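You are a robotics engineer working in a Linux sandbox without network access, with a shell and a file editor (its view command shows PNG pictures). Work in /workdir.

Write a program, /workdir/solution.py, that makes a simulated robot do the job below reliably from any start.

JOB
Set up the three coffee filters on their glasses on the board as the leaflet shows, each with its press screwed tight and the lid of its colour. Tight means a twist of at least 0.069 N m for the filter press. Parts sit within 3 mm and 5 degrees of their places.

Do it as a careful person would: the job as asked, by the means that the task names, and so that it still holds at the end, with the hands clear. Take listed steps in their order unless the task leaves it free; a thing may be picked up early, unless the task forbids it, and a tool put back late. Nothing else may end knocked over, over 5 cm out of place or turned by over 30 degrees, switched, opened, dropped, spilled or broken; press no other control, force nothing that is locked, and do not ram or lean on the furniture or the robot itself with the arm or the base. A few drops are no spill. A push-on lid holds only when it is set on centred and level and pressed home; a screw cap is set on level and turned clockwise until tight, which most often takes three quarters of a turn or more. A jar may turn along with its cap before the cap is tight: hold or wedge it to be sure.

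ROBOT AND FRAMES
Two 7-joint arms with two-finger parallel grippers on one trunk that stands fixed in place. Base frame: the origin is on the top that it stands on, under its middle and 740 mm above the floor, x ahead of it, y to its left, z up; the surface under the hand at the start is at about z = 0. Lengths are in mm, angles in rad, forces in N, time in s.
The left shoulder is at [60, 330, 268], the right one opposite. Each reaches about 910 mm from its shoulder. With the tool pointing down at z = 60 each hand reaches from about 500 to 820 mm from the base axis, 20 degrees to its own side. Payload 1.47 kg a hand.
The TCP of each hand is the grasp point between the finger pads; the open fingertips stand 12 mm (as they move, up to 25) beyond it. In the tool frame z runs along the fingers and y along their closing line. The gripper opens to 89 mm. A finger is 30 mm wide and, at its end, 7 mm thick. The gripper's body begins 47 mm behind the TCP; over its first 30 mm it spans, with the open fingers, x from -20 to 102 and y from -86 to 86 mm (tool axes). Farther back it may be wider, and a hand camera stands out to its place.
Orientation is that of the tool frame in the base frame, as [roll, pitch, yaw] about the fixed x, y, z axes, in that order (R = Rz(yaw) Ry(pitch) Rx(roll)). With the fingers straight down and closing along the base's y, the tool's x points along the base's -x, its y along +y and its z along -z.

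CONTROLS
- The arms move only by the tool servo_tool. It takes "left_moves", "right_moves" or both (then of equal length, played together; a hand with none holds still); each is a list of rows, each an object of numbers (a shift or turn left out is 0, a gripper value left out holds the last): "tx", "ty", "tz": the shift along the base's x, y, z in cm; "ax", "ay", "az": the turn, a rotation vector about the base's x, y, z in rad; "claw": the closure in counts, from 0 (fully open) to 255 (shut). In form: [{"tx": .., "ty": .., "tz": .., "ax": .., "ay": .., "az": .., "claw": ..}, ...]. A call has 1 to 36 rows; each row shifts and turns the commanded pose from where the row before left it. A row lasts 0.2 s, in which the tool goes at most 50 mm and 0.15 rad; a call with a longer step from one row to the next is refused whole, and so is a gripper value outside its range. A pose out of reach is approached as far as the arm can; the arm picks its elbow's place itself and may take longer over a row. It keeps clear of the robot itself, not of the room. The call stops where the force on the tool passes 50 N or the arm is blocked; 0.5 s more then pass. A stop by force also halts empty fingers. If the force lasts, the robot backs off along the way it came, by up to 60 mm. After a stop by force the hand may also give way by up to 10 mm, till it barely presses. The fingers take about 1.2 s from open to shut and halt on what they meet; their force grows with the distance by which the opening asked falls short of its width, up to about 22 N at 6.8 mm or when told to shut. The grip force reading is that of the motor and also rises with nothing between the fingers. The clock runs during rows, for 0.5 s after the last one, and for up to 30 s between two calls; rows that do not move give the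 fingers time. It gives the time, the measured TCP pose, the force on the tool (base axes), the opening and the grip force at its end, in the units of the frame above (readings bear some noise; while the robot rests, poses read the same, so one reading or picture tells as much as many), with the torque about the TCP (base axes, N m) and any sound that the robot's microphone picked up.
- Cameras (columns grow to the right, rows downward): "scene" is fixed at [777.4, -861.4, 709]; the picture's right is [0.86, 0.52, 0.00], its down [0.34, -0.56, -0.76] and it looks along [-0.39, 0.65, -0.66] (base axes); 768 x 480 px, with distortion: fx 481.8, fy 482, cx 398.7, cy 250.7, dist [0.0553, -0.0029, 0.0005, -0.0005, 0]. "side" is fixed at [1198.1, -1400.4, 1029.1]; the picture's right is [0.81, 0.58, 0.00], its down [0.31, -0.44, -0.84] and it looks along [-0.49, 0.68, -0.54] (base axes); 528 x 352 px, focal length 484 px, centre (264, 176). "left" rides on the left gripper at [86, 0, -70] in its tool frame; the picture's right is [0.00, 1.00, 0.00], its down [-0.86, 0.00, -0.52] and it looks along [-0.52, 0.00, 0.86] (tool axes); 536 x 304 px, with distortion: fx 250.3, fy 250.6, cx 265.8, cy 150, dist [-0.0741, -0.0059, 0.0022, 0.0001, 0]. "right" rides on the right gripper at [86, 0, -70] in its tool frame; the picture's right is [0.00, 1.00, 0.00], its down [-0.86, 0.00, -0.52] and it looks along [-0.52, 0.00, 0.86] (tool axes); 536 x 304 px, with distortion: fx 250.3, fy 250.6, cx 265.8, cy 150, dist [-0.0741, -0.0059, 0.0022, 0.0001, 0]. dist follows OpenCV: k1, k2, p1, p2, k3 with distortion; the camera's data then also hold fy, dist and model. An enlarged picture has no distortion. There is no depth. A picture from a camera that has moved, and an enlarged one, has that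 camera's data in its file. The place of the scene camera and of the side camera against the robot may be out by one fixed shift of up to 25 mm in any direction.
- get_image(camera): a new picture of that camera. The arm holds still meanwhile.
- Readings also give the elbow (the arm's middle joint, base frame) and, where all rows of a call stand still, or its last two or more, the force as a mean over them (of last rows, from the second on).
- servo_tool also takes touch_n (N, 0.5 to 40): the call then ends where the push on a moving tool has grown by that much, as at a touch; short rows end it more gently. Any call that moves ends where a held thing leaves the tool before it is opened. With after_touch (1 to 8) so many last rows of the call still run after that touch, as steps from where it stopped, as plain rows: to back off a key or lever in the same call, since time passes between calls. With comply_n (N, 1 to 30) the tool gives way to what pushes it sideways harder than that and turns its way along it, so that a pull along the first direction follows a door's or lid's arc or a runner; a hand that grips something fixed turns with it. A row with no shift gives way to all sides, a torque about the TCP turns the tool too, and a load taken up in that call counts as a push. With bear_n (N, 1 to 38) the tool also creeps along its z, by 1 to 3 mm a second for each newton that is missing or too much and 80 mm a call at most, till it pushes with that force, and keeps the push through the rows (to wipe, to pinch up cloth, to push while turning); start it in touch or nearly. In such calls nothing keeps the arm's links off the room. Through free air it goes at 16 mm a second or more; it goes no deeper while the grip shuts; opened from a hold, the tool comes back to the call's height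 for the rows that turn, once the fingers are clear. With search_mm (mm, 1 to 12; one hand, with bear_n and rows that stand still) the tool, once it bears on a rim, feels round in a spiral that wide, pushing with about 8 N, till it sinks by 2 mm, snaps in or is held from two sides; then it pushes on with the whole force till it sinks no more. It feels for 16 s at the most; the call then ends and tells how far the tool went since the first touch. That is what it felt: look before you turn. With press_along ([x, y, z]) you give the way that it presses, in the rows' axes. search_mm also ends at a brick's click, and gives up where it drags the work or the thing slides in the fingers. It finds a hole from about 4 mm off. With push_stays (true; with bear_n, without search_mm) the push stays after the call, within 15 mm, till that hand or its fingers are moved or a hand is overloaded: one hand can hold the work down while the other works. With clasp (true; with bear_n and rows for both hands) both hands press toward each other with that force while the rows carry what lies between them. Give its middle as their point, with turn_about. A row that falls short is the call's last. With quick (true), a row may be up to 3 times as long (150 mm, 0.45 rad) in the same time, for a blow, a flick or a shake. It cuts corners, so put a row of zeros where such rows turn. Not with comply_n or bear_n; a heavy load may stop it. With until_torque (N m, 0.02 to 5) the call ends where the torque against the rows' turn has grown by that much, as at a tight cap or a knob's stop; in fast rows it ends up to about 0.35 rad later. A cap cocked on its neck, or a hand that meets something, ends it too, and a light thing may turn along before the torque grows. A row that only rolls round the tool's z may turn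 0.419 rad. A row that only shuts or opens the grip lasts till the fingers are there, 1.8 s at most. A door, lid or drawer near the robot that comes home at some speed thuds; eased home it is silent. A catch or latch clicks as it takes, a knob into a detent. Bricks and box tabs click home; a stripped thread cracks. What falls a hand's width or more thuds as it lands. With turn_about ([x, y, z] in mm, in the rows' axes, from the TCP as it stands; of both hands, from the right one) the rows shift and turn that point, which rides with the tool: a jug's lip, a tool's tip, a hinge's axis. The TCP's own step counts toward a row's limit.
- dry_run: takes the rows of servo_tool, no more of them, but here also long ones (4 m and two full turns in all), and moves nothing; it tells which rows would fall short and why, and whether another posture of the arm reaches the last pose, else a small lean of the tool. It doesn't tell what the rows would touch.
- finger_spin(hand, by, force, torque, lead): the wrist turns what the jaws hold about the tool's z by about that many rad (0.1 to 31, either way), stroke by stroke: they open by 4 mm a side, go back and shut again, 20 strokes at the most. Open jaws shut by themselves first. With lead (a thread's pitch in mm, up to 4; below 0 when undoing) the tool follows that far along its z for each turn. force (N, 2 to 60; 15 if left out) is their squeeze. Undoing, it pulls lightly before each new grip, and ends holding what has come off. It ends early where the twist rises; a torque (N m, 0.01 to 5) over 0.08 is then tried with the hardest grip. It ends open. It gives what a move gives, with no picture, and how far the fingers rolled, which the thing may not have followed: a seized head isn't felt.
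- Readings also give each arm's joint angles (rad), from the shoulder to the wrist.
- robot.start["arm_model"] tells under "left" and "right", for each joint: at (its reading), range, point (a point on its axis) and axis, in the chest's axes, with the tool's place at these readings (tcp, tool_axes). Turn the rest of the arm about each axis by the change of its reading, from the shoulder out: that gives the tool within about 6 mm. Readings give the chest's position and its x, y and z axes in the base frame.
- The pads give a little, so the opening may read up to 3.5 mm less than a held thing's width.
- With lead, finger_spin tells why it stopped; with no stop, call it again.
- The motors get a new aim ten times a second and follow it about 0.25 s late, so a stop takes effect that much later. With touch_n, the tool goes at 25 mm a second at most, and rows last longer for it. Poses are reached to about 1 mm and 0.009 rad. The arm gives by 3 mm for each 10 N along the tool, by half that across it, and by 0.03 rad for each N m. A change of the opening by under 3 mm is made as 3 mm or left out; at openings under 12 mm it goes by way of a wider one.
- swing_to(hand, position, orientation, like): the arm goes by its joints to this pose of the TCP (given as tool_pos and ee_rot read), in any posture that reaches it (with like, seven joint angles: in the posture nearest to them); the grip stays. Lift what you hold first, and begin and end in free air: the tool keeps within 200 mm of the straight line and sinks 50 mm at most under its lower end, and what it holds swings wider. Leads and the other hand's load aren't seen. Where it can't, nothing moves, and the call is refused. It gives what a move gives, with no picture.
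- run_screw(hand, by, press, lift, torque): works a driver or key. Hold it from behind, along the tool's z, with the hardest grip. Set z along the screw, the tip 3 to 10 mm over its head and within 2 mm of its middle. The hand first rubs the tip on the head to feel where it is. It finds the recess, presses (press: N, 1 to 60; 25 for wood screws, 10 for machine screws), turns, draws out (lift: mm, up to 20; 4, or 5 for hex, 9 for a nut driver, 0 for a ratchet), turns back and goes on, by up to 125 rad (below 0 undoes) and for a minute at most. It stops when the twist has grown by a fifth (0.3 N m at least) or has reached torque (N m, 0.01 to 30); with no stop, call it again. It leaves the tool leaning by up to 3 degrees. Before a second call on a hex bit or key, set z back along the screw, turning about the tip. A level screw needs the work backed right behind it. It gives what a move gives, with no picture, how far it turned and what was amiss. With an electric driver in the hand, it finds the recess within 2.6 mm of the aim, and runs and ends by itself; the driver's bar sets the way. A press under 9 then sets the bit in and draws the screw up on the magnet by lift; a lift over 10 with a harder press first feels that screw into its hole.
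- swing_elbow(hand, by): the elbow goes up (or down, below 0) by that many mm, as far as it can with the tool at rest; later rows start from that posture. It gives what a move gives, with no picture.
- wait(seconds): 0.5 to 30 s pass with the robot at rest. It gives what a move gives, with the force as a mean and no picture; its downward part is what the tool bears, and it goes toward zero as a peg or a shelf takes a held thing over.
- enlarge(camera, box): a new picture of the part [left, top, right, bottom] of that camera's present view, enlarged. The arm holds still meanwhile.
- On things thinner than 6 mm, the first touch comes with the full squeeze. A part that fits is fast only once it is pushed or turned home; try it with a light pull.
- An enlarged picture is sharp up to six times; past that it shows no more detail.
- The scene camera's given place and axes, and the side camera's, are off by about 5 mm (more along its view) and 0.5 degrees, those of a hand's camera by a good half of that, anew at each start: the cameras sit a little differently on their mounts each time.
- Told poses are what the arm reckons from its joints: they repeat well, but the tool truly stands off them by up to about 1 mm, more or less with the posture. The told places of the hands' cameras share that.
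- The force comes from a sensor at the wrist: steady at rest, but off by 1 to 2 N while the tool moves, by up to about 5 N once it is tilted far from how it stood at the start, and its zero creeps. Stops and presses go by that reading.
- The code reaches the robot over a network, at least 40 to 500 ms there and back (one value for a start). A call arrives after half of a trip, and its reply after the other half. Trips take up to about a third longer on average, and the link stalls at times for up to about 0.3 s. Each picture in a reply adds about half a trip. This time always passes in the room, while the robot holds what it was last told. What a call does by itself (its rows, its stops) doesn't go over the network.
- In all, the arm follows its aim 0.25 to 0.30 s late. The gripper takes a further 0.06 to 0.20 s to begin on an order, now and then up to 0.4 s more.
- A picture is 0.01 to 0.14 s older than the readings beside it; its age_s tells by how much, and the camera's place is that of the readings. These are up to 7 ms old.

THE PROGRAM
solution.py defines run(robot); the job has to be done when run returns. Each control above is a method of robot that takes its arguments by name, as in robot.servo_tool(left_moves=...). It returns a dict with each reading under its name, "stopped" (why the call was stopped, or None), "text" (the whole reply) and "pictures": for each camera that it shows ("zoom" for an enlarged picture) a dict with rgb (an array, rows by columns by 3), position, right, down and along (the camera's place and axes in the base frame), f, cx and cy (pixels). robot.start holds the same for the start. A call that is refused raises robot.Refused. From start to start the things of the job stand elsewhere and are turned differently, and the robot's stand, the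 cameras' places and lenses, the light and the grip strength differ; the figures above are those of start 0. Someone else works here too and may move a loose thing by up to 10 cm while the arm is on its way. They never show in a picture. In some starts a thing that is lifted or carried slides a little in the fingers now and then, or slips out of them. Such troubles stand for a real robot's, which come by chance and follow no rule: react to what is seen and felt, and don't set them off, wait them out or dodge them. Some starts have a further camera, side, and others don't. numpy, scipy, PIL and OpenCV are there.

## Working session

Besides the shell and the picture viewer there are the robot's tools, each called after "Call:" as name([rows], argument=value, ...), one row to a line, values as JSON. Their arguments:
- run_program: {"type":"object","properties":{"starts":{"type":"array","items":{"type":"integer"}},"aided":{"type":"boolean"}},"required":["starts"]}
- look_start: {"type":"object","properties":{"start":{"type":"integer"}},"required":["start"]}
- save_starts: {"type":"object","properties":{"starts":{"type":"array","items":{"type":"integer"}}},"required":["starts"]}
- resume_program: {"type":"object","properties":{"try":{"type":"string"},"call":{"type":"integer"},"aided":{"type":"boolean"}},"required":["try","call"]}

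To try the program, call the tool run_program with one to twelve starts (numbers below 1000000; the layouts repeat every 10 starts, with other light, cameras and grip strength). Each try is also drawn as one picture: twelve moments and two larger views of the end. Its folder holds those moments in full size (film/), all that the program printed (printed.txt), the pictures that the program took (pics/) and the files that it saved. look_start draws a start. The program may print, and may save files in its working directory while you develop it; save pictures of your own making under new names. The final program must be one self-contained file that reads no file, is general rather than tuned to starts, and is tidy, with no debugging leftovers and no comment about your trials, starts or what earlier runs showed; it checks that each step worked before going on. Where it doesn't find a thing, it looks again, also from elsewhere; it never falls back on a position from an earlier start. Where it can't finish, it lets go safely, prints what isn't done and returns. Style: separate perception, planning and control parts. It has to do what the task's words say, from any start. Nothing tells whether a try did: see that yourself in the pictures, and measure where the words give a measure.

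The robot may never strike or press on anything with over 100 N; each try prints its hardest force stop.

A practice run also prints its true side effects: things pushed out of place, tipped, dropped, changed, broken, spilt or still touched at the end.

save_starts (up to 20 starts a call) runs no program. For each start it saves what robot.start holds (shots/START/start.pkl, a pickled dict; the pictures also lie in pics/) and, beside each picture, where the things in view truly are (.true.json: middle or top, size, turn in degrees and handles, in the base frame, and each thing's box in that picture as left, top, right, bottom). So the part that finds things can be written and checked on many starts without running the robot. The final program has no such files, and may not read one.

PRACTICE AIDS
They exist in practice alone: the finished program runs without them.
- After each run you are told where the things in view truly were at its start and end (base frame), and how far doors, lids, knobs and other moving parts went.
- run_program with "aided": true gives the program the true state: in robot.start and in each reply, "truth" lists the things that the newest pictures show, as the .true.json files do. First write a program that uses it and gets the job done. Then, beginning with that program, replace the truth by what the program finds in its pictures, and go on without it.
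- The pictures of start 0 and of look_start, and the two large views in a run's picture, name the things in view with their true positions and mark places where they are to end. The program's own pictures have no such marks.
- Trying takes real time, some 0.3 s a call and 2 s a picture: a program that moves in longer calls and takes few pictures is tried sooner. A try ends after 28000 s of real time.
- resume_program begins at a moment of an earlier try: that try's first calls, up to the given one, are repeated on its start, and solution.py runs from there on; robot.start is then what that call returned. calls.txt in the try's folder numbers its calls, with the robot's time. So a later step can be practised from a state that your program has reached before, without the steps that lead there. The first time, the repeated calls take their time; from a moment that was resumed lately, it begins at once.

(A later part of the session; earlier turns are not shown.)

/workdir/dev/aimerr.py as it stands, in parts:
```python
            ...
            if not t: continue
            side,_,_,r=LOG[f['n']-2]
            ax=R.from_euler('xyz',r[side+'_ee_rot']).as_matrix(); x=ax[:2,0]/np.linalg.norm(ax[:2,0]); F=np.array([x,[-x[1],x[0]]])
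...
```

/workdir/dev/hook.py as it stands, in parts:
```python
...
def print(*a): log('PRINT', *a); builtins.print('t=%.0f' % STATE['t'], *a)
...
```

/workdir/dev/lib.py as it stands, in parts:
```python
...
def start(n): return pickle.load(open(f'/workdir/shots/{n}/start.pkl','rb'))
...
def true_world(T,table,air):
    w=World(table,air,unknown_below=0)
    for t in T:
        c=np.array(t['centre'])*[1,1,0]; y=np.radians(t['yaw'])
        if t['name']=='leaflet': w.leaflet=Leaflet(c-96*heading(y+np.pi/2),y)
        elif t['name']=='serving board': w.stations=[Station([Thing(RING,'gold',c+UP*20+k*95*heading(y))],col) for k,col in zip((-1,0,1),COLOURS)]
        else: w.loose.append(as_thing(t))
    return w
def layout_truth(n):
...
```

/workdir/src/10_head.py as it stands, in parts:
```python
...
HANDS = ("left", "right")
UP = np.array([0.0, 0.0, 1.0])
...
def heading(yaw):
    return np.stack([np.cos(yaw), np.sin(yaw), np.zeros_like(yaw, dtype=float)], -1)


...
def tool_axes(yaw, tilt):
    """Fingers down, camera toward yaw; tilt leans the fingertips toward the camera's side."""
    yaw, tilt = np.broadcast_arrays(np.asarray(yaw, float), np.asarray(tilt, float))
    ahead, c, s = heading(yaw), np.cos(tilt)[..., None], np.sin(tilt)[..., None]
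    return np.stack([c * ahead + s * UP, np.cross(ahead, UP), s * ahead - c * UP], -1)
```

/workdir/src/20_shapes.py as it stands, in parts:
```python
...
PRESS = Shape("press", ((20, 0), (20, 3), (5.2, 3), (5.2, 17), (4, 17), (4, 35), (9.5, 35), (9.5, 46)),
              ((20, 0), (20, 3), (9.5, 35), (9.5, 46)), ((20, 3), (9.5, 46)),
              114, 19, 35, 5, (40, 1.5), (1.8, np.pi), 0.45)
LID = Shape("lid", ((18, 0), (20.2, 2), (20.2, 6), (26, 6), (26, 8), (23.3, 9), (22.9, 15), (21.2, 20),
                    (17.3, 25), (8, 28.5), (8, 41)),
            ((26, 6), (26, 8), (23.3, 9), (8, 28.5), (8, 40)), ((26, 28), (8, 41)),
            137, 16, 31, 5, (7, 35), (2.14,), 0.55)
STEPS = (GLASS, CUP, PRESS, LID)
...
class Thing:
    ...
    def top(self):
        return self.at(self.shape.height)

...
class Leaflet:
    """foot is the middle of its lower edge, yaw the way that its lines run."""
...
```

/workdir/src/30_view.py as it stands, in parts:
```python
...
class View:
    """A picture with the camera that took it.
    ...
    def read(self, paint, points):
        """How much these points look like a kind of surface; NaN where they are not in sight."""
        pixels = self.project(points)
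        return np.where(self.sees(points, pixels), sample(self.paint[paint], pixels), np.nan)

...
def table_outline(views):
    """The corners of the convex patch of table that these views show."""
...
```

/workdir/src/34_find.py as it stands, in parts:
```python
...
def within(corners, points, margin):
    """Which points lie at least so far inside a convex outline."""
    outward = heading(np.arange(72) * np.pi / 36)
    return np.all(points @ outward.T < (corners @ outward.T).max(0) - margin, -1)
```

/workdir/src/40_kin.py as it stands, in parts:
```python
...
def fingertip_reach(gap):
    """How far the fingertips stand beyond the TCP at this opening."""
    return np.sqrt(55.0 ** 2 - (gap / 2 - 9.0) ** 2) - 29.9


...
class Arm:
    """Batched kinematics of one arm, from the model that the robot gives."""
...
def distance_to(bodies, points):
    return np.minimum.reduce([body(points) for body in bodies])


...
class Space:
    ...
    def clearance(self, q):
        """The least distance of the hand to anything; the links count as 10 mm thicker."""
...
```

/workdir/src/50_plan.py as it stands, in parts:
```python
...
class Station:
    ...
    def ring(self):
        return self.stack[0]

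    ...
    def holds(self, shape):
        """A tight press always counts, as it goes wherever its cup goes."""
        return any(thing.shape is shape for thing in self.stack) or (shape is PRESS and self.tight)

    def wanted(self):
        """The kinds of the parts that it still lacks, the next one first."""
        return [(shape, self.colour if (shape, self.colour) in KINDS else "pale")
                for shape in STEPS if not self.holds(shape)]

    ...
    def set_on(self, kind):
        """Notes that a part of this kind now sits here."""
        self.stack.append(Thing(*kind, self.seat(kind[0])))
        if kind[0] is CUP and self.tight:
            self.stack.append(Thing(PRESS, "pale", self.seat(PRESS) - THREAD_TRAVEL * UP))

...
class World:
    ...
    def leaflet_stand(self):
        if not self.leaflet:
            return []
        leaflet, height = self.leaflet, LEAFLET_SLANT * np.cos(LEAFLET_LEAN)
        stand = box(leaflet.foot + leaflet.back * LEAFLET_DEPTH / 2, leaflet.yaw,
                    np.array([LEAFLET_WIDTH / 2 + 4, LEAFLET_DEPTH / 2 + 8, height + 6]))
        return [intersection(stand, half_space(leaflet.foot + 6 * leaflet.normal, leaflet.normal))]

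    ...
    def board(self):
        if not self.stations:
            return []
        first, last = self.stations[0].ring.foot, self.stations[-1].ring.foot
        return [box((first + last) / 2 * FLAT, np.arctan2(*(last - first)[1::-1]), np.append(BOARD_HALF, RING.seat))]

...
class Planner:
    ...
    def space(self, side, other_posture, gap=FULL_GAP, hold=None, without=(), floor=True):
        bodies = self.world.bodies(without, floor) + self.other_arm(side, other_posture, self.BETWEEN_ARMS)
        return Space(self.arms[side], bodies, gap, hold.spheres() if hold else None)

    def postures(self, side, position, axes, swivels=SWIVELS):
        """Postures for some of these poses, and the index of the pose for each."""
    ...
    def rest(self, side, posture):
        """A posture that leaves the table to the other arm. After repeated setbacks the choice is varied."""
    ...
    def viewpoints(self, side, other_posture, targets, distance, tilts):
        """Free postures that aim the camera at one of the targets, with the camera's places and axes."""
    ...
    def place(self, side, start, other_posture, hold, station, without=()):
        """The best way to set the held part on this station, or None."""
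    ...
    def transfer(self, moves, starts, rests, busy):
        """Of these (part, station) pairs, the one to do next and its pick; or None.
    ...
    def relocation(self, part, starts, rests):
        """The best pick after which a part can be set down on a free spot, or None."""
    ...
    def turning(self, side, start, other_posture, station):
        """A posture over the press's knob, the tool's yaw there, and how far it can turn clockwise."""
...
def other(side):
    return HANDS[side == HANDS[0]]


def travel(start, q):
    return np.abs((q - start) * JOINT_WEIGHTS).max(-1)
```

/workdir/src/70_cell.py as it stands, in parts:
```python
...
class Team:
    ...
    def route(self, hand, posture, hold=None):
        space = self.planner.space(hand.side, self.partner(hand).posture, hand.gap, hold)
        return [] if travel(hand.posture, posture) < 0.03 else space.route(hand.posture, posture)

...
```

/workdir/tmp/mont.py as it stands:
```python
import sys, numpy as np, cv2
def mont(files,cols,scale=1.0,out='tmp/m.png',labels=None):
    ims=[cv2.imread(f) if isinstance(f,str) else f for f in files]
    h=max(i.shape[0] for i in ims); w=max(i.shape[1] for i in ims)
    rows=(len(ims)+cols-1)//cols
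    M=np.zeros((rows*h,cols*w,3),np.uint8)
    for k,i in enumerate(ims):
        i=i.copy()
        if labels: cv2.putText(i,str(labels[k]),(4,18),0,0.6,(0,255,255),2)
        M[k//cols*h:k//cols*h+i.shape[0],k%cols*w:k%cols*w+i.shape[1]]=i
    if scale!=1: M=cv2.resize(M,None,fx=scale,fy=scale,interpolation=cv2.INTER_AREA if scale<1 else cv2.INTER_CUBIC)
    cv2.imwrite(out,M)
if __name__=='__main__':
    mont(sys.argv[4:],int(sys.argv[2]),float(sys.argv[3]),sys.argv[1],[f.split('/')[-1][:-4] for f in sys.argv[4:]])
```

```bash
cd /workdir && sed -i "s/side,_,_,r=LOG\[f\['n'\]-2\]/side,c,_,r=LOG[f['n']-2]\n            if c!='servo_tool': continue/" dev/aimerr.py && python dev/aimerr.py runs/049_* runs/051_* runs/035_* runs/04[0-8]_*
```

```text
glass 101 true-aim tool, outward, base; seen-true tool [ 0.25  0.23  0.37 -0.02  0.29  0.14 -0.31 -0.33] [0.67 0.68 0.71 0.63 0.71 0.65 0.85 0.84]
   right 58 [ 0.33  0.16  0.54 -0.04  0.4   0.3  -0.44 -0.23] [0.71 0.7  0.7  0.59 0.73 0.59 0.99 0.99]
   left 43 [ 0.15  0.32  0.14  0.02  0.14 -0.07 -0.14 -0.47] [0.6  0.64 0.65 0.67 0.66 0.66 0.58 0.55]
cup 106 true-aim tool, outward, base; seen-true tool [ 0.    0.14  0.27  0.09  0.2   0.11 -0.2  -0.26] [0.64 0.6  0.62 0.57 0.59 0.63 0.78 0.74]
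   right 45 [ 0.3   0.01  0.36  0.1   0.21  0.26 -0.3  -0.2 ] [0.56 0.6  0.61 0.51 0.59 0.55 0.88 0.95]
   left 61 [-0.22  0.23  0.19  0.08  0.19 -0.01 -0.12 -0.31] [0.61 0.58 0.63 0.61 0.59 0.66 0.69 0.54]
lid 82 true-aim tool, outward, base; seen-true tool [-0.01  0.3   0.49  0.05  0.43 -0.1  -0.37 -0.38] [0.65 0.56 0.61 0.47 0.61 0.52 0.71 0.62]
   right 24 [ 0.14  0.18  0.44 -0.05  0.39  0.12 -0.35 -0.29] [0.76 0.43 0.7  0.36 0.69 0.41 0.96 0.79]
   left 58 [-0.07  0.35  0.51  0.1   0.45 -0.19 -0.38 -0.42] [0.59 0.6  0.57 0.5  0.57 0.53 0.58 0.53]
press 23 true-aim tool, outward, base; seen-true tool [ 0.45  0.07  0.48  0.34  0.33  0.59 -0.25 -0.04] [1.01 0.72 0.86 0.82 0.84 0.77 1.49 0.78]
   right 15 [ 0.86  0.07  0.78  0.3   0.38  0.71 -0.21 -0.11] [0.82 0.83 0.85 0.82 1.   0.67 1.   0.92]
   left 8 [-0.31  0.05 -0.08  0.43  0.24  0.38 -0.32  0.08] [0.9  0.45 0.53 0.8  0.35 0.89 2.12 0.34]
```

```bash
cd /workdir && ls dev tmp | tr '\n' ' ' | cut -c1-1500; echo; cat dev/lib.py | head -50; cat build.sh
```

```text
dev: aimerr.py am3.py base.py brief.sh cam0.py col.py drift.py dry.py e1.py e2.py e3.py e4.py e5.py e6.py e7.py e8.py e9.py ed.py exp.py fallen.py feas.py follow.py hook.py kin0.py layouts.py lib.py map.py moved.py offs.py puterr.py ringerr.py screwlog.py showfit.py swings.py tight.py why.py why2.py x_board.py x_corner.py x_drop.py x_slip.py x_tight.py  tmp: a.png a.py a.txt b.png b.py b.txt b46.py bound.pkl c0.pkl c1.pkl c1.py cast.pkl cast.py cast2.py chart0.py d1.txt d2.txt dr.py e.py e1.py e2.py e2_0.txt e2_1.txt e3.py ed1.py ed2.py ed3.py ed4.py ed5.py exp1.py f0.txt f1.txt first.py fit.png h1.py h2.py h_0.txt h_1.txt lay.png lying.png m1 m1.txt m2 m2.txt mont.py o.txt o2 odd.py p1.py p2.py p3.py r1.py s43.py s43b.py s43c.py s45.py t.py ts.py v1.py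 wall.py 

import sys,glob,json,pickle,time,os
for f in sorted(glob.glob('/workdir/src/*.py')): exec(compile(open(f).read(),f,'exec'))
sys.path.insert(0,'/workdir/dev'); sys.path.insert(0,'/workdir/tmp')
from layouts import truth
from mont import mont
np.set_printoptions(precision=2,suppress=True,linewidth=200)
def start(n): return pickle.load(open(f'/workdir/shots/{n}/start.pkl','rb'))
def loadview(f):
    p=json.load(open(f[:-4]+'.json')); p['rgb']=cv2.imread(f)[...,::-1].copy(); return View(p)
SH={'glass':GLASS,'cup':CUP,'press':PRESS,'lid':LID}
def as_thing(t):
    w=t['name'].split(); sh=SH.get(w[-1])
    return sh and Thing(sh,w[0] if w[0] in COLOURS else 'pale',np.array([*t['centre'][:2],t['foot_top_z'][0]],float))
def true_world(T,table,air):
    w=World(table,air,unknown_below=0)
    for t in T:
        c=np.array(t['centre'])*[1,1,0]; y=np.radians(t['yaw'])
        if t['name']=='leaflet': w.leaflet=Leaflet(c-96*heading(y+np.pi/2),y)
        elif t['name']=='serving board': w.stations=[Station([Thing(RING,'gold',c+UP*20+k*95*heading(y))],col) for k,col in zip((-1,0,1),COLOURS)]
        else: w.loose.append(as_thing(t))
    return w
def layout_truth(n):
    T={}
    for m in (n%10,n%10+10):
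        for t in truth(m): T[(t['name'],tuple(np.round(np.array(t['centre'])/1)))]=t
    out=[]
    for t in T.values():
        if not any(u['name']==t['name'] and np.linalg.norm(np.subtract(u['centre'],t['centre']))<10 for u in out): out.append(t)
    return out
#!/bin/bash
cd /workdir
if [ "$1" = final ]; then cat src/*.py > solution.py; else cat src/*.py dev/hook.py $1 > solution.py; fi
python3 -c "exec(compile(open('/workdir/solution.py').read().replace(\"open('out.txt', 'w')\",'None'),'s','exec'))" && wc -l solution.py
```

```bash
cd /workdir && cat src/40_kin.py
```

```text
# ======================================================================================
# Planning: kinematics, obstacles, routes
# ======================================================================================

FULL_GAP = 88.9
BASE_RADIUS, BASE_TOP = 64.0, 335.0
JOINT_WEIGHTS = np.array([1.5, 1.5, 1, 1, 0.7, 0.7, 0.6])
CAMERA_IN_TOOL = np.array([86.2, 0.0, -69.5])
CAMERA_AXES = np.array([[0.0, 1.0, 0.0], [-0.856, 0.0, -0.517], [-0.517, 0.0, 0.856]])


def tool_pose_of(view):
    """Where the tool was when its camera took this view."""
    axes = view.told_axes.T @ CAMERA_AXES
    return view.told_position - axes @ CAMERA_IN_TOOL, axes


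def fingertip_reach(gap):
    """How far the fingertips stand beyond the TCP at this opening."""
    return np.sqrt(55.0 ** 2 - (gap / 2 - 9.0) ** 2) - 29.9


def hand_spheres(gap):
    """Spheres (x, y, z, radius) that cover the hand, in the tool frame."""
    tip, half = fingertip_reach(gap), gap / 2
    spheres = [(0, 0, -175, 46), (86, 0, -70, 22), (66, 0, -98, 15), (46, 0, -124, 15), (-42, 0, -104, 26)]
    for side in (-1, 1):
        for x in (-11, 0, 11):
            spheres += [(x, side * (half + 3.5), tip - 5, 5), (x, side * (half + 4), tip - 15, 6),
                        (x, side * (half + 6), tip - 27, 7)]
        spheres += [(0, side * (half + 12), tip - 42, 15), (0, side * (half + 26), tip - 60, 16),
                    (0, side * (half / 2 + 31), tip / 2 - 76, 16), (0, side * 18, -68, 22),
                    (0, side * 26, -100, 40), (0, side * 16, -132, 42)]
    return np.array(spheres, float)


def hand_height(gap, position, axes):
    """How far the hand is above the table; all but the fingers count as thicker."""
    spheres = hand_spheres(gap)
    radii = spheres[:, 3] + 6 * (spheres[:, 2] < -60)
    return (position[..., 2:] + axes[..., 2, :] @ spheres[:, :3].T - radii).min(-1)


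class Arm:
    """Batched kinematics of one arm, from the model that the robot gives."""

    def __init__(self, model, chest):
        self.lower, self.upper = np.array(model["range"], float).T
        self.points = np.array(model["point"], float) + chest
        self.axes = unit(model["axis"])
        self.tcp = np.array(model["tcp"], float) + chest
        self.tool = Rotation.from_matrix(np.array(model["tool_axes"], float).T).as_matrix()
        self.points, self.axes, self.tcp, self.tool = (
            x[0] for x in self._chain(-np.array([model["at"]], float)))
        self.shoulder = self.points[0]
        self.sense = np.sign(self.axes[0, 2])

    def _chain(self, q):
        rot, shift = np.broadcast_to(np.eye(3), (len(q), 3, 3)), np.zeros((len(q), 3))
        points, axes = [], []
        for point, axis, angle in zip(self.points, self.axes, q.T):
            points.append(rot @ point + shift)
            axes.append(rot @ axis)
            cross = np.cross(np.eye(3), axis)
            rot = rot @ (np.eye(3) + np.sin(angle)[:, None, None] * cross
                         + (1 - np.cos(angle))[:, None, None] * (cross @ cross))
            shift = points[-1] - rot @ point
        return np.stack(points, 1), np.stack(axes, 1), rot @ self.tcp + shift, rot @ self.tool

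    def pose(self, q):
        _, _, position, axes = self._chain(np.atleast_2d(q))
        return (position, axes) if np.ndim(q) == 2 else (position[0], axes[0])

    def jacobian(self, q):
        """Tool speed by joint speed, in metres and rad, with the tool's pose."""
        points, axes, position, tool = self._chain(q)
        columns = np.concatenate([np.cross(axes, position[:, None] - points) / 1000, axes], 2)
        return columns.transpose(0, 2, 1), position, tool

    def follow(self, q, position, axes, steps=4, weights=np.ones(7)):
        """The least joint motion to these poses, as the servo makes it, and whether it gets there."""
        for _ in range(steps):
            jac, at, tool = self.jacobian(q)
            miss = np.concatenate([(position - at) / 1000, turn_between(tool, axes)], 1)
            weighted = (jac * weights).transpose(0, 2, 1)
            damping = (1e-6 + 0.02 * np.sum(miss ** 2, 1))[:, None, None] * np.eye(6)
            step = (weighted @ np.linalg.solve(jac @ weighted + damping, miss[..., None]))[..., 0]
            q = q + step / np.maximum(1, np.abs(step).max(1, keepdims=True) / 0.4)
        at, tool = self.pose(q)
        there = (np.linalg.norm(position - at, axis=1) < 1) & (np.linalg.norm(turn_between(tool, axes), axis=1) < 0.01)
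        return q, there

    def solve(self, position, axes, swivel=0.0):
        """Elbow-up postures for these poses; swivel is the upper arm's twist."""
        position, axes = np.atleast_2d(position), np.reshape(axes, (-1, 3, 3))
        flange = position - 247 * axes[:, :, 2] - self.shoulder
        bearing = np.arctan2(flange[:, 1], flange[:, 0])
        ahead = heading(bearing)
        lean = np.arctan2(np.sum(axes[:, :, 2] * ahead, 1), -axes[:, 2, 2])
        out = np.hypot(flange[:, 0], flange[:, 1]) - 76 * np.cos(lean)
        up = flange[:, 2] - 76 * np.sin(lean)
        upper, fore = 297.7, 351.2
        span = np.clip(np.hypot(out, up), 140, 645)
        bend = np.arccos((span ** 2 - upper ** 2 - fore ** 2) / (2 * upper * fore))
        q = np.zeros((len(position), 7))
        q[:, 2] = swivel
        q[:, 0] = self.sense * bearing - 0.8 * q[:, 2]
        q[:, 1] = np.arctan2(out, up) - np.arctan2(fore * np.sin(bend), upper + fore * np.cos(bend)) - 0.177
        q[:, 3] = bend + 0.4
        q[:, 5] = np.pi - lean - q[:, 1] - q[:, 3]
        side = np.cross(ahead, UP)
        q[:, 6] = -self.sense * np.arctan2(np.sum(axes[:, :, 1] * ahead, 1), np.sum(axes[:, :, 1] * side, 1))
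        q, _ = self.follow(q, position, axes, 8, np.array([1, 1, 0.01, 1, 1, 1, 1]))
        q, there = self.follow(q, position, axes, 6)
        q[:, 6] = wrap(q[:, 6])
        return q, there & self.within_limits(q)

    def raised(self, first, last):
        """Postures with the hand high and pointing down, for these angles of the first and last joint."""
        reach, height = np.array([[270, 400], [270, 480], [350, 330], [350, 460], [470, 400]], float).T
        position = self.shoulder * FLAT + np.column_stack([reach, 0 * reach, height])
        plain, found = self.solve(position, tool_axes(0 * reach, 0))
        q = np.repeat(plain[found][None], len(first), 0)
        q[..., 0], q[..., 6] = first[:, None], np.reshape(last, (-1, 1))
        return q.reshape(-1, 7)

    def within_limits(self, q):
        inside = np.all((q > self.lower + 0.1) & (q < self.upper - 0.1), -1)
        return inside & (q[..., 3] > 0.62)

    def agility(self, q):
        """The smallest singular value of the Jacobian: near zero the servo cannot follow."""
        return np.linalg.svd(self.jacobian(q)[0], compute_uv=False)[:, -1]

    def spheres(self, q, tool_spheres):
        """Centres and radii of the links' spheres, and those of the hand's."""
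        points, _, position, axes = self._chain(q)
        shoulder, upper, elbow, wrist, flange = (points[:, i] for i in (1, 2, 3, 5, 6))
        links = [(shoulder + (upper - shoulder) * 0.3, 80), (shoulder + (upper - shoulder) * 0.65, 65),
                 (elbow, 85), (elbow + (wrist - elbow) * 0.25, 90), (elbow + (wrist - elbow) * 0.5, 70),
                 (elbow + (wrist - elbow) * 0.75, 70), (wrist, 75), (flange - 85 * axes[:, :, 2], 58),
                 (flange - 35 * axes[:, :, 2], 50)]
        hand = position[:, None] + tool_spheres[:, :3] @ axes.transpose(0, 2, 1)
        return ((np.stack([c for c, _ in links], 1), np.array([r for _, r in links], float)),
                (hand, tool_spheres[:, 3]))

    def bulk(self, q):
        """Centres and radii of a few spheres that cover the whole arm."""
        links, hand = self.spheres(q, np.array([[15.0, 0, -25, 95], [15, 0, -95, 100]]))
        return np.concatenate([links[0], hand[0]], 1), np.concatenate([links[1], hand[1]])


def _outside(*excess):
    """Signed distance to a body, given how far a point is beyond each of its pairs of faces."""
    return np.sqrt(sum(np.maximum(e, 0) ** 2 for e in excess)) + np.minimum(np.maximum.reduce(excess), 0)


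def upright_cylinder(centre, radius, top):
    return lambda p: _outside(np.hypot(p[..., 0] - centre[0], p[..., 1] - centre[1]) - radius, p[..., 2] - top)


def box(centre, yaw, half):
    axes = turn(UP * yaw)
    return lambda p: _outside(*np.moveaxis(np.abs((p - centre) @ axes) - half, -1, 0))


def capsule(start, end, radius):
    start, along = np.array(start, float), np.array(end, float) - start

    def distance(p):
        share = np.clip((p - start) @ along / (along @ along + 1e-9), 0, 1)
        return np.linalg.norm(p - start - share[..., None] * along, axis=-1) - radius
    return distance


def half_space(point, normal):
    return lambda p: (p - point) @ normal


def intersection(*bodies):
    return lambda p: np.maximum.reduce([body(p) for body in bodies])


def widened(body, margin):
    return lambda p: body(p) - margin


def balls(centres, radii):
    def distance(p):
        squared = np.sum(p ** 2, -1)[..., None] - 2 * p @ centres.T + np.sum(centres ** 2, -1)
        return (np.sqrt(np.maximum(squared, 0)) - radii).min(-1)
    return distance


def distance_to(bodies, points):
    return np.minimum.reduce([body(points) for body in bodies])


MAST = [upright_cylinder((0, 0), 51, 44), upright_cylinder((0, 0), 40, 90),
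        box(np.array([-26.0, 0, 91]), 0.0, np.array([96, 28, 13])),
        capsule((-3, 0, 100), (-165, 0, 710), 22), capsule((-165, 0, 750), (-130, 0, 860), 70)]


class Space:
    """What one arm, with what its hand holds, has to keep clear of."""

    def __init__(self, arm, bodies, gap=FULL_GAP, load=None):
        self.arm, self.bodies = arm, bodies
        self.tool = hand_spheres(gap) if load is None else np.vstack([hand_spheres(gap), load])
        self.own_base = upright_cylinder(arm.shoulder, BASE_RADIUS + 14, BASE_TOP)

    def clearance(self, q):
        """The least distance of the hand to anything; the links count as 10 mm thicker."""
        (links, link_radii), (hand, hand_radii) = self.arm.spheres(q, self.tool)
        centres, radii = np.concatenate([links, hand], 1), np.concatenate([link_radii + 10, hand_radii])
        nearest = (distance_to(self.bodies, centres[:, 1:]) - radii[1:]).min(1)
        own = (self.own_base(centres[:, 6:]) - radii[6:]).min(1)
        folded = np.linalg.norm(centres[:, 6:, None] - links[:, None, :2], axis=-1) - radii[6:, None] - 55
        return np.minimum.reduce([nearest, own, folded.min((1, 2))])

    def hand_clearance(self, position, axes):
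        centres = position[:, None] + self.tool[:, :3] @ axes.transpose(0, 2, 1)
        return (distance_to(self.bodies, centres) - self.tool[:, 3]).min(1)

    def slide(self, q, shift, spacing=15.0):
        """Moves the tool in a straight line as the servo would: end postures and least clearance."""
        position, axes = self.arm.pose(q)
        count = int(np.ceil(np.linalg.norm(shift, axis=-1).max() / spacing))
        least = self.clearance(q)
        for share in np.arange(1, count + 1) / max(count, 1):
            q, there = self.arm.follow(q, position + share * shift, axes, 2)
            least = np.where(there & self.arm.within_limits(q), np.minimum(least, self.clearance(q)), -99.0)
        return q, least

    def route(self, start, goal):
        """Postures that lead from start to goal on straight joint paths, or None."""
        ends = np.array([start, goal])
        return self._over_stones(ends, self._test(ends, 25.0)) or self._through_trees(ends, self._test(ends, 14.0))

    def _test(self, ends, margin):
        """Tells which postures keep this margin; near the ends, which may be tight, less will do."""
        end_room = np.minimum(self.clearance(ends) - 2, margin)
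        end_places = self.arm.pose(ends)[0]

        def free(q):
            away = np.linalg.norm(self.arm.pose(q)[0][:, None] - end_places, axis=-1)
            return self.clearance(q) >= np.minimum((end_room + 0.15 * away).min(1), margin)
        return free

    def _passable(self, start, goal, free):
        """The robot swings only where the tool keeps near the straight line."""
        path = np.linspace(start, goal, int(np.abs(goal - start).max() / 0.03) + 3)
        places = self.arm.pose(path)[0]
        chord = capsule(places[0], places[-1], 0)(places).max()
        sag = min(places[0, 2], places[-1, 2]) - places[:, 2].min()
        return chord < 170 and sag < 35 and free(path).all()

    def _over_stones(self, ends, free):
        """The shortest way through a few plain postures."""
        if self._passable(*ends, free):
            return [ends[1]]
        stones = self._stepping_stones(*ends)
        nodes = np.vstack([ends, stones[free(stones)]])
        cost = cdist(nodes * JOINT_WEIGHTS, nodes * JOINT_WEIGHTS) + 0.4
        queue, done = [(0.0, 0.0, [0])], set()
        for _ in range(1500):
            if not queue:
                break
            _, spent, path = heapq.heappop(queue)
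            if path[-1] in done or (len(path) > 1 and not self._passable(nodes[path[-2]], nodes[path[-1]], free)):
                continue
            if path[-1] == 1:
                return list(nodes[path[1:]])
            done.add(path[-1])
            for i in set(range(len(nodes))) - done:
                so_far = spent + cost[path[-1], i]
                heapq.heappush(queue, (so_far + (cost[i, 1] if i != 1 else 0), so_far, path + [i]))
        return None

    def _through_trees(self, ends, free):
        """For tight corners: random trees grow from both ends till they meet."""
        random = np.random.default_rng(0)
        low, high = ends.min(0) - 0.9, ends.max(0) + 0.9
        nodes, parents, tree = ends, np.array([-1, -1]), np.array([0, 1])
        for turn_number in range(400):
            own, others = np.nonzero(tree == turn_number % 2)[0], np.nonzero(tree != turn_number % 2)[0]
            aims = random.choice(others[-40:], 12)
            targets = np.vstack([nodes[aims], random.uniform(low, high, (24, 7))])
            nearest = own[cdist(targets * JOINT_WEIGHTS, nodes[own] * JOINT_WEIGHTS).argmin(1)]
            steps = targets - nodes[nearest]
            lengths = np.abs(steps).max(1, keepdims=True)
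            steps /= np.maximum(lengths / 0.35, 1)
            paths = nodes[nearest, None] + np.linspace(0.1, 1, 10)[:, None] * steps[:, None]
            able = free(paths.reshape(-1, 7)).reshape(-1, 10) & self.arm.within_limits(paths)
            reached = np.cumprod(able, 1).sum(1)
            for i in np.nonzero((reached[:12] == 10) & (lengths[:12, 0] <= 0.35))[0]:
                branches = [[nearest[i]], [aims[i]]]
                for branch in branches:
                    while parents[branch[-1]] >= 0:
                        branch.append(parents[branch[-1]])
                first, second = sorted(branches, key=lambda branch: branch[-1])
                return self._shortened(nodes[first[::-1] + second], free)
            grown = np.nonzero(reached > 2)[0]
            nodes = np.vstack([nodes, paths[grown, reached[grown] - 1]])
            parents, tree = np.append(parents, nearest[grown]), np.append(tree, tree[nearest[grown]])
        return None

    def _shortened(self, path, free):
        way, here = [], 0
        while here < len(path) - 1:
            farther = range(len(path) - 1, here, -1)
            here = next((i for i in farther if self._passable(path[here], path[i], free)), here + 1)
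            way.append(path[here])
        return way

    def _stepping_stones(self, start, goal):
        """Postures over and beside the way from start to goal."""
        between = np.linspace(start, goal, 5)
        position, axes = self.arm.pose(between)
        outward = unit((position - self.arm.shoulder) * FLAT)
        stones = [between[1:-1], self.arm.raised(between[:, 0], between[:, 6])]
        for lift in (0, 50, 110, 190, 290):
            for out in (0, -90, 90):
                q, there = self.arm.follow(between, position + lift * UP + out * outward, axes, 12)
                if lift or out:
                    stones.append(q[there & self.arm.within_limits(q)])
        return np.vstack(stones)
```

```bash
cd /workdir && cat dev/dry.py | cut -c1-200; echo ----; cat dev/moved.py | cut -c1-200 | head -40
```

```text
exec(open('dev/lib.py').read())
def dry(n):
    st=start(n); arms={h:Arm(st['arm_model'][h],np.array([0,0,268.])) for h in HANDS}
    table=table_outline([View(p) for m in(n,n+10) for p in start(m)['pictures'].values()])
    w=true_world(layout_truth(n),table,np.zeros((1,3))); P=Planner(w,arms)
    q={h:np.array(st[h+'_joint angles']) for h in HANDS}
    rests={h:P.rest(h,q[h]) for h in HANDS}; q=dict(rests); busy='left'
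    print('layout',n,len(w.loose),{h:arms[h].pose(rests[h])[0].round() for h in HANDS})
    for shape in STEPS:
        while True:
            todo=[s for s in w.stations if not s.holds(shape)]
            if not todo: break
            parts=sorted([p for p in w.loose if p.shape is shape],key=lambda p:-min(np.linalg.norm(p.foot-a.shoulder) for a in arms.values()))
            moves=[(p,s) for s in todo for p in parts if p.colour in('pale',s.colour)]
            t=time.time(); r=P.transfer(moves,q,rests,busy)
            if not r: print('   FAIL',shape.name,[p.foot for p in parts]); [s.stack.append(Thing(shape,'',s.seat(shape))) for s in todo]; w.loose=[p for p in w.loose if p not in parts]; break
            pick,s=r; t1=time.time()-t; side=pick.side; oq=rests[other(side)]; r0=1
            if side!=busy: r0=P.space(busy,q[side]).route(q[busy],oq); q[busy]=oq; busy=side
            r1=P.space(side,oq,open_gap(shape)).route(q[side],pick.posture)
            pos,ax=pick.hold.tool_pose(pick.part.foot,pick.yaw); sp=P.space(side,oq,shape.width,without=[pick.part])
            q1,_=sp.slide(pick.posture[None],pos-arms[side].pose(pick.posture)[0]); q1,_=sp.slide(q1,UNSEAT*UP+pick.lift); q1=q1[0]
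            w.loose.remove(pick.part)
            pl=P.place(side,q1,oq,pick.hold,s.seat(shape),s.stack)
            r2=P.space(side,oq,shape.width,pick.hold).route(q1,pl.posture)
            pos,ax=pick.hold.tool_pose(s.seat(shape),pl.yaw)
            q[side]=sp.slide(pl.posture[None],pos+UP*60-arms[side].pose(pl.posture)[0])[0][0]
            s.stack.append(replace(pick.part,foot=s.seat(shape)))
            print('  %-10s %s %-5s tilt %3.0f merit %5.1f %5.1f lift %s routes %s  t %.1f %.1f'%(pick.part,pick.part.foot[:2],side,np.degrees(pick.hold.tilt),pick.merit,pl.merit,'up' if pick.lift[2]>6
            if shape is PRESS:
                tr=P.turning(side,q[side],oq,s); print('  stroke',tr and (round(tr[2],1),tr[0]),end='')
            print(flush=True)
for n in map(int,sys.argv[1:]): dry(n)
----
exec(open('dev/lib.py').read())
shape=SH[sys.argv[1]]; N=int(sys.argv[2]); Planner.LEAST=float(sys.argv[3]) if len(sys.argv)>3 else Planner.LEAST
rng=np.random.default_rng(0); res=[]
for n in range(10):
    st=start(n); arms={h:Arm(st['arm_model'][h],np.array([0,0,268.])) for h in HANDS}
    table=table_outline([View(p) for p in st['pictures'].values()])
    for it in range(N):
        w=true_world(layout_truth(n),table,np.zeros((1,3))); P=Planner(w,arms)
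        for sh in STEPS[:STEPS.index(shape)]:
            w.loose=[p for p in w.loose if p.shape is not sh]
            for s in w.stations: s.stack.append(Thing(sh,'',s.seat(sh)))
        q={h:np.array(st[h+'_joint angles']) for h in HANDS}; rests={h:P.rest(h,q[h]) for h in HANDS}
        c=[p for p in w.loose if p.shape is shape]; g=c[it%len(c)]; f0=g.foot.copy()
        while True:
            g.foot=f0+rng.uniform(35,100)*heading(rng.uniform(0,7))
            if distance_to(w.bodies([g])[:-1]+[upright_cylinder(a.shoulder,64,335) for a in arms.values()],g.foot+10*UP)>shape.radius+15: break
        w.loose=[p for p in w.loose if p.shape is not shape or p is g]
        t=time.time(); r=P.transfer([(g,s) for s in w.stations if g.colour in('pale',s.colour)][:1],rests,rests,'right')
        res.append(r[0].merit if r else -99)
        if not r or r[0].merit<5: print(n,g,f0[:2],'->',g.foot[:2].round(),r and (r[0].side,round(np.degrees(r[0].hold.tilt)),round(r[0].merit)),'reach %.0f'%min(np.linalg.norm((g.foot-a.shoulder)[:2]
res=np.array(res); print(shape.name,'fail %.3f'%(res==-99).mean(),'tight %.3f'%(res<5).mean(),len(res))
```

```bash
cd /workdir && cat > dev/mc.py <<'EOF'
exec(open('dev/lib.py').read())
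def layout(seed):
    rng=np.random.default_rng(seed); n=seed%10; st=start(n); arms={h:Arm(st['arm_model'][h],np.array([0,0,268.])) for h in HANDS}
    table=table_outline([View(p) for m in(n,n+10) for p in start(m)['pictures'].values()])
    w=true_world(layout_truth(n),table,np.zeros((1,3)))
    M=np.array([1,rng.choice([1,-1]),1.]); d=np.append(rng.uniform(-35,35,2),0)
    w.table=w.table*M+d
    w.leaflet=Leaflet(w.leaflet.foot*M+d,w.leaflet.yaw if M[1]>0 else np.pi-w.leaflet.yaw)
    c=w.stations[1].ring.foot*M+d+np.append(rng.uniform(-25,25,2),0); y=np.arctan2(*((w.stations[2].ring.foot-w.stations[0].ring.foot)*M)[1::-1])+rng.uniform(-.2,.2)
    for k,s in zip((-1,0,1),w.stations): s.ring.foot=c+k*95*heading(y)
    parts,w.loose=w.loose,[]
    for p in parts:
        f=p.foot*M+d
        for i in range(3000):
            p.foot=f+np.append(rng.uniform(-1,1,2)*(50+i/20),0); r=min(np.linalg.norm((p.foot-a.shoulder)[:2]) for a in arms.values())
            if 165<r<865 and np.linalg.norm(p.foot)>105 and distance_to(w.board()+w.leaflet_stand(),p.foot+5*UP)>p.shape.radius+25 and all(np.linalg.norm(p.foot-o.foot)>p.shape.radius+o.shape.radius+30 for o in w.loose) and within(w.table,p.foot[None],30)[0]: break
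        w.loose.append(p)
    return st,arms,w
def dry(seed):
    st,arms,w=layout(seed); P=Planner(w,arms); notes=[]; t0=time.time(); least=99
    q={h:np.array(st[h+'_joint angles']) for h in HANDS}; q={h:P.rest(h,q[h]) for h in HANDS}; busy='left'
    w.unknown_below=85
    for h in HANDS:
        n=[len(P.viewpoints(h,q[other(h)],w.stations[1].ring.top[None],dd,np.radians([0,31,55]))[0]) for dd in(210,300)]
        if min(n)<5: notes.append(f'views {h} {n}')
    w.unknown_below=0
    for shape in STEPS:
        tries=0
        while todo:=[s for s in w.stations if not s.holds(shape)]:
            rests={h:P.rest(h,q[h]) for h in HANDS}
            rem=lambda t:-min(np.linalg.norm(t.foot-a.shoulder) for a in arms.values())
            parts=sorted([p for p in w.loose if p.shape is shape],key=rem)
            moves=[(p,s) for s in sorted(todo,key=lambda s:rem(s.ring)) for p in parts if p.kind in s.wanted()]
            r=P.transfer(moves,q,rests,busy)
            if not r:
                tries+=1; near=lambda t:min(np.linalg.norm(t.middle-p.middle) for p in parts)
                pick=tries<6 and next((k for p in parts+sorted((p for p in w.loose if 0<near(p)<110),key=near) if (k:=P.relocation(p,q,rests))),None)
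                if not pick: notes.append(f'FAIL {shape.name} {[p.foot[:2].round().tolist() for p in parts]} tries {tries}'); print(seed,notes,flush=True); return
                lay=P.lay(pick.side,pick.lifted,rests[other(pick.side)],pick.hold,[pick.part]); notes.append(f'move {pick.part.shape.name}'); pick.part.foot=lay.spot; q[pick.side]=lay.posture; q[other(pick.side)]=rests[other(pick.side)]; busy=pick.side; continue
            pick,s=r; side=busy=pick.side; oq=rests[other(side)]; least=min(least,pick.merit)
            if travel(q[other(side)],oq)>.03 and P.space(other(side),q[side]).route(q[other(side)],oq) is None: notes.append('NOREST')
            q[other(side)]=oq; w.loose.remove(pick.part)
            pl=P.place(side,pick.lifted,oq,pick.hold,s); least=min(least,pl.merit); q[side]=pl.posture; s.set_on(pick.part.kind)
            if shape is PRESS:
                rests={h:P.rest(h,q[h]) for h in HANDS}; tr=[P.turning(h,q[h],rests[other(h)],s) for h in HANDS]; st_=max(t[2] if t else 0 for t in tr)
                if st_<2: notes.append(f'stroke {st_:.1f}')
                s.tight=True
    print(seed,'ok least %.0f t %.0f'%(least,time.time()-t0),notes,flush=True)
for n in range(int(sys.argv[1]),int(sys.argv[2])): dry(n)
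EOF
export OMP_NUM_THREADS=1 OPENBLAS_NUM_THREADS=1; (timeout 560 python dev/mc.py 0 40 > tmp/mc0.txt 2>&1 &) ; timeout 560 python dev/mc.py 40 80 > tmp/mc1.txt 2>&1; sleep 2; cat tmp/mc0.txt tmp/mc1.txt | cut -c1-200
```

```text
0 ok least 18 t 10 []
1 ok least 14 t 12 []
2 ok least 17 t 36 []
3 ok least 15 t 12 []
4 ok least 14 t 15 []
5 ok least 13 t 37 []
6 ok least 18 t 13 ['stroke 0.0']
7 ok least 19 t 10 []
8 ok least 19 t 13 []
9 ok least 18 t 10 []
10 ok least 17 t 12 []
11 ok least 16 t 16 []
12 ok least 12 t 35 []
13 ok least 12 t 10 []
14 ok least 16 t 18 []
15 ok least 15 t 46 []
16 ok least 16 t 13 ['stroke 2.0']
17 ok least 13 t 16 []
18 ok least 17 t 11 []
19 ok least 19 t 10 []
20 ok least 19 t 10 []
21 ok least 14 t 40 []
22 ok least 15 t 35 []
23 ok least 17 t 12 []
24 ok least 12 t 17 []
40 ok least 20 t 8 []
41 ok least 15 t 16 []
42 ok least 15 t 23 []
43 ok least 16 t 18 []
44 ok least 17 t 17 []
45 ok least 14 t 36 []
46 ok least 12 t 40 []
47 ok least 19 t 9 []
48 ok least 15 t 16 []
49 ok least 18 t 10 []
50 ok least 19 t 9 []
51 ok least 14 t 45 []
52 ok least 17 t 23 []
53 ok least 18 t 9 []
54 ok least 14 t 14 []
55 ok least 17 t 27 []
56 ok least 12 t 50 ['stroke 0.0']
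57 ok least 19 t 8 []
58 ok least 19 t 9 []
59 ok least 18 t 9 []
60 ok least 18 t 11 []
61 ok least 12 t 35 []
62 ok least 13 t 17 []
63 ok least 15 t 10 []
64 ok least 17 t 28 []
```

```bash
cd /workdir && cat > tmp/st0.py <<'EOF'
src=open('dev/mc.py').read(); exec(src[:src.index('def dry')])
def check(seed):
    st,arms,w=layout(seed); P=Planner(w,arms)
    w.loose=[p for p in w.loose if p.shape is LID]
    for s in w.stations:
        for k in s.wanted()[:3]: s.set_on(k)
    q={h:np.array(st[h+'_joint angles']) for h in HANDS}; rests={h:P.rest(h,q[h]) for h in HANDS}
    for s in w.stations:
        tr=[P.turning(h,rests[h],rests[other(h)],s) for h in HANDS]
        if max(t[2] if t else 0 for t in tr)>=2.0: continue
        print(seed,s.ring.foot[:2].round(),'dist',[round(np.linalg.norm((s.ring.foot-a.shoulder)[:2])) for a in arms.values()],[t and round(t[2],1) for t in tr])
        for h in HANDS:
            yaws=np.arange(-np.pi,np.pi,.2); working=s.stack[-1].top+fingertip_reach(0)*UP
            qq,which=P.postures(h,working,tool_axes(yaws,0))
            if not len(qq): print('  ',h,'no posture'); continue
            sp=P.space(h,rests[other(h)],0,without=s.stack); c=sp.clearance(qq)
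            print('  ',h,len(qq),'best clearance by yaw',[int(c[which==i].max()) if (which==i).any() else None for i in range(0,32,2)])
for seed in eval(sys.argv[1]): check(seed)
EOF
python tmp/st0.py "list(range(6,300,10))+list(range(0,100,10))+list(range(7,100,10))" | cut -c1-200
```

```text
6 [195. 260.] dist [152, 606] [None, None]
   left 91 best clearance by yaw [-14, 15, 9, 8, 11, 15, 8, 6, 13, 13, 8, 8, 12, -4, -29, -30]
   right 150 best clearance by yaw [-55, -42, -42, -42, -42, -42, -42, -42, -42, -42, -42, -42, -42, -45, -70, -71]
16 [ 208. -257.] dist [605, 165] [None, np.float64(2.0)]
   left 151 best clearance by yaw [-45, -61, -52, -29, -29, -29, -29, -29, -29, -29, -29, -29, -29, -29, -29, -29]
   right 90 best clearance by yaw [-4, -20, -11, 16, 18, 18, 18, 18, 18, 18, 18, 18, 18, 18, 18, 16]
26 [ 201. -266.] dist [612, 155] [None, np.float64(0.8)]
   left 150 best clearance by yaw [-56, -72, -59, -39, -39, -39, -39, -39, -39, -39, -39, -39, -39, -39, -39, -39]
   right 91 best clearance by yaw [-15, -31, -18, 10, 13, 10, 13, 16, 12, 8, 13, 16, 12, 10, 14, 5]
36 [198. 286.] dist [145, 631] [None, None]
   left 91 best clearance by yaw [-31, -2, 4, 0, 2, 8, 4, -1, 2, 10, 3, 0, 3, 2, -27, -41]
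   right 150 best clearance by yaw [-72, -49, -49, -49, -49, -49, -49, -49, -49, -49, -49, -49, -49, -49, -68, -82]
56 [183. 294.] dist [128, 636] [None, None]
   left 91 best clearance by yaw [-48, -18, -12, -16, -14, -8, -12, -18, -14, -6, -13, -16, -14, -8, -41, -58]
   right 151 best clearance by yaw [-89, -66, -66, -66, -66, -66, -66, -66, -66, -66, -66, -66, -66, -66, -82, -99]
86 [ 176. -258.] dist [599, 136] [None, None]
   left 150 best clearance by yaw [-63, -87, -84, -57, -57, -57, -57, -58, -58, -58, -58, -58, -58, -58, -57, -57]
   right 92 best clearance by yaw [-22, -46, -43, -15, -3, -7, -6, 0, -2, -9, -7, 3, -4, -7, -6, 0]
106 [ 183. -241.] dist [585, 152] [None, None]
   left 150 best clearance by yaw [-44, -70, -71, -48, -42, -42, -42, -42, -42, -42, -42, -42, -42, -42, -42, -42]
   right 89 best clearance by yaw [-3, -29, -30, -7, 13, 8, 8, 13, 14, 6, 7, 15, 12, 8, 9, 14]
136 [ 173. -260.] dist [600, 133] [None, None]
   left 150 best clearance by yaw [-65, -90, -87, -60, -60, -60, -61, -61, -61, -61, -61, -61, -61, -61, -61, -60]
   right 91 best clearance by yaw [-24, -49, -46, -17, -6, -10, -9, -4, -5, -12, -10, 0, -7, -10, -9, -2]
156 [ 149. -299.] dist [635, 95] [None, None]
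   left 150 best clearance by yaw [-109, -130, -99, -99, -99, -99, -99, -99, -99, -99, -99, -99, -99, -99, -99, -99]
   right 30 best clearance by yaw [-68, None, -57, -41, -47, -49, -45, -37, -48, -50, -42, -42, -48, -48, -44, -44]
166 [ 170. -219.] dist [560, 156] [None, np.float64(1.8)]
   left 150 best clearance by yaw [-37, -57, -70, -56, -37, -37, -37, -37, -37, -37, -37, -37, -37, -37, -37, -37]
   right 90 best clearance by yaw [13, -16, -29, -15, 15, 14, 12, 15, 16, 13, 10, 16, 16, 13, 12, 16]
176 [201. 300.] dist [144, 646] [None, None]
   left 90 best clearance by yaw [-37, -11, 4, 0, 0, 6, 6, -1, 0, 9, 3, 0, 1, 7, -21, -41]
   right 150 best clearance by yaw [-78, -52, -50, -50, -50, -50, -50, -50, -50, -50, -50, -50, -50, -50, -62, -82]
266 [192. 275.] dist [143, 620] [None, None]
   left 91 best clearance by yaw [-28, 2, 1, 0, 1, 8, 0, -2, 2, 6, 0, 0, 2, -5, -34, -41]
   right 151 best clearance by yaw [-69, -38, -38, -40, -38, -37, -38, -41, -37, -37, -39, -40, -37, -46, -75, -82]
276 [ 200. -275.] dist [621, 151] [None, None]
   left 150 best clearance by yaw [-63, -76, -60, -43, -43, -43, -43, -43, -43, -43, -43, -43, -43, -43, -43, -43]
   right 90 best clearance by yaw [-22, -35, -19, 12, 8, 6, 9, 15, 7, 4, 11, 13, 7, 6, 10, -2]
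296 [189. 234.] dist [161, 579] [np.float64(2.0), None]
   left 89 best clearance by yaw [5, 17, 17, 17, 17, 17, 15, 17, 17, 17, 16, 17, 17, -9, -25, -14]
   right 150 best clearance by yaw [-35, -30, -30, -30, -31, -31, -31, -31, -30, -30, -30, -30, -30, -50, -66, -55]
```

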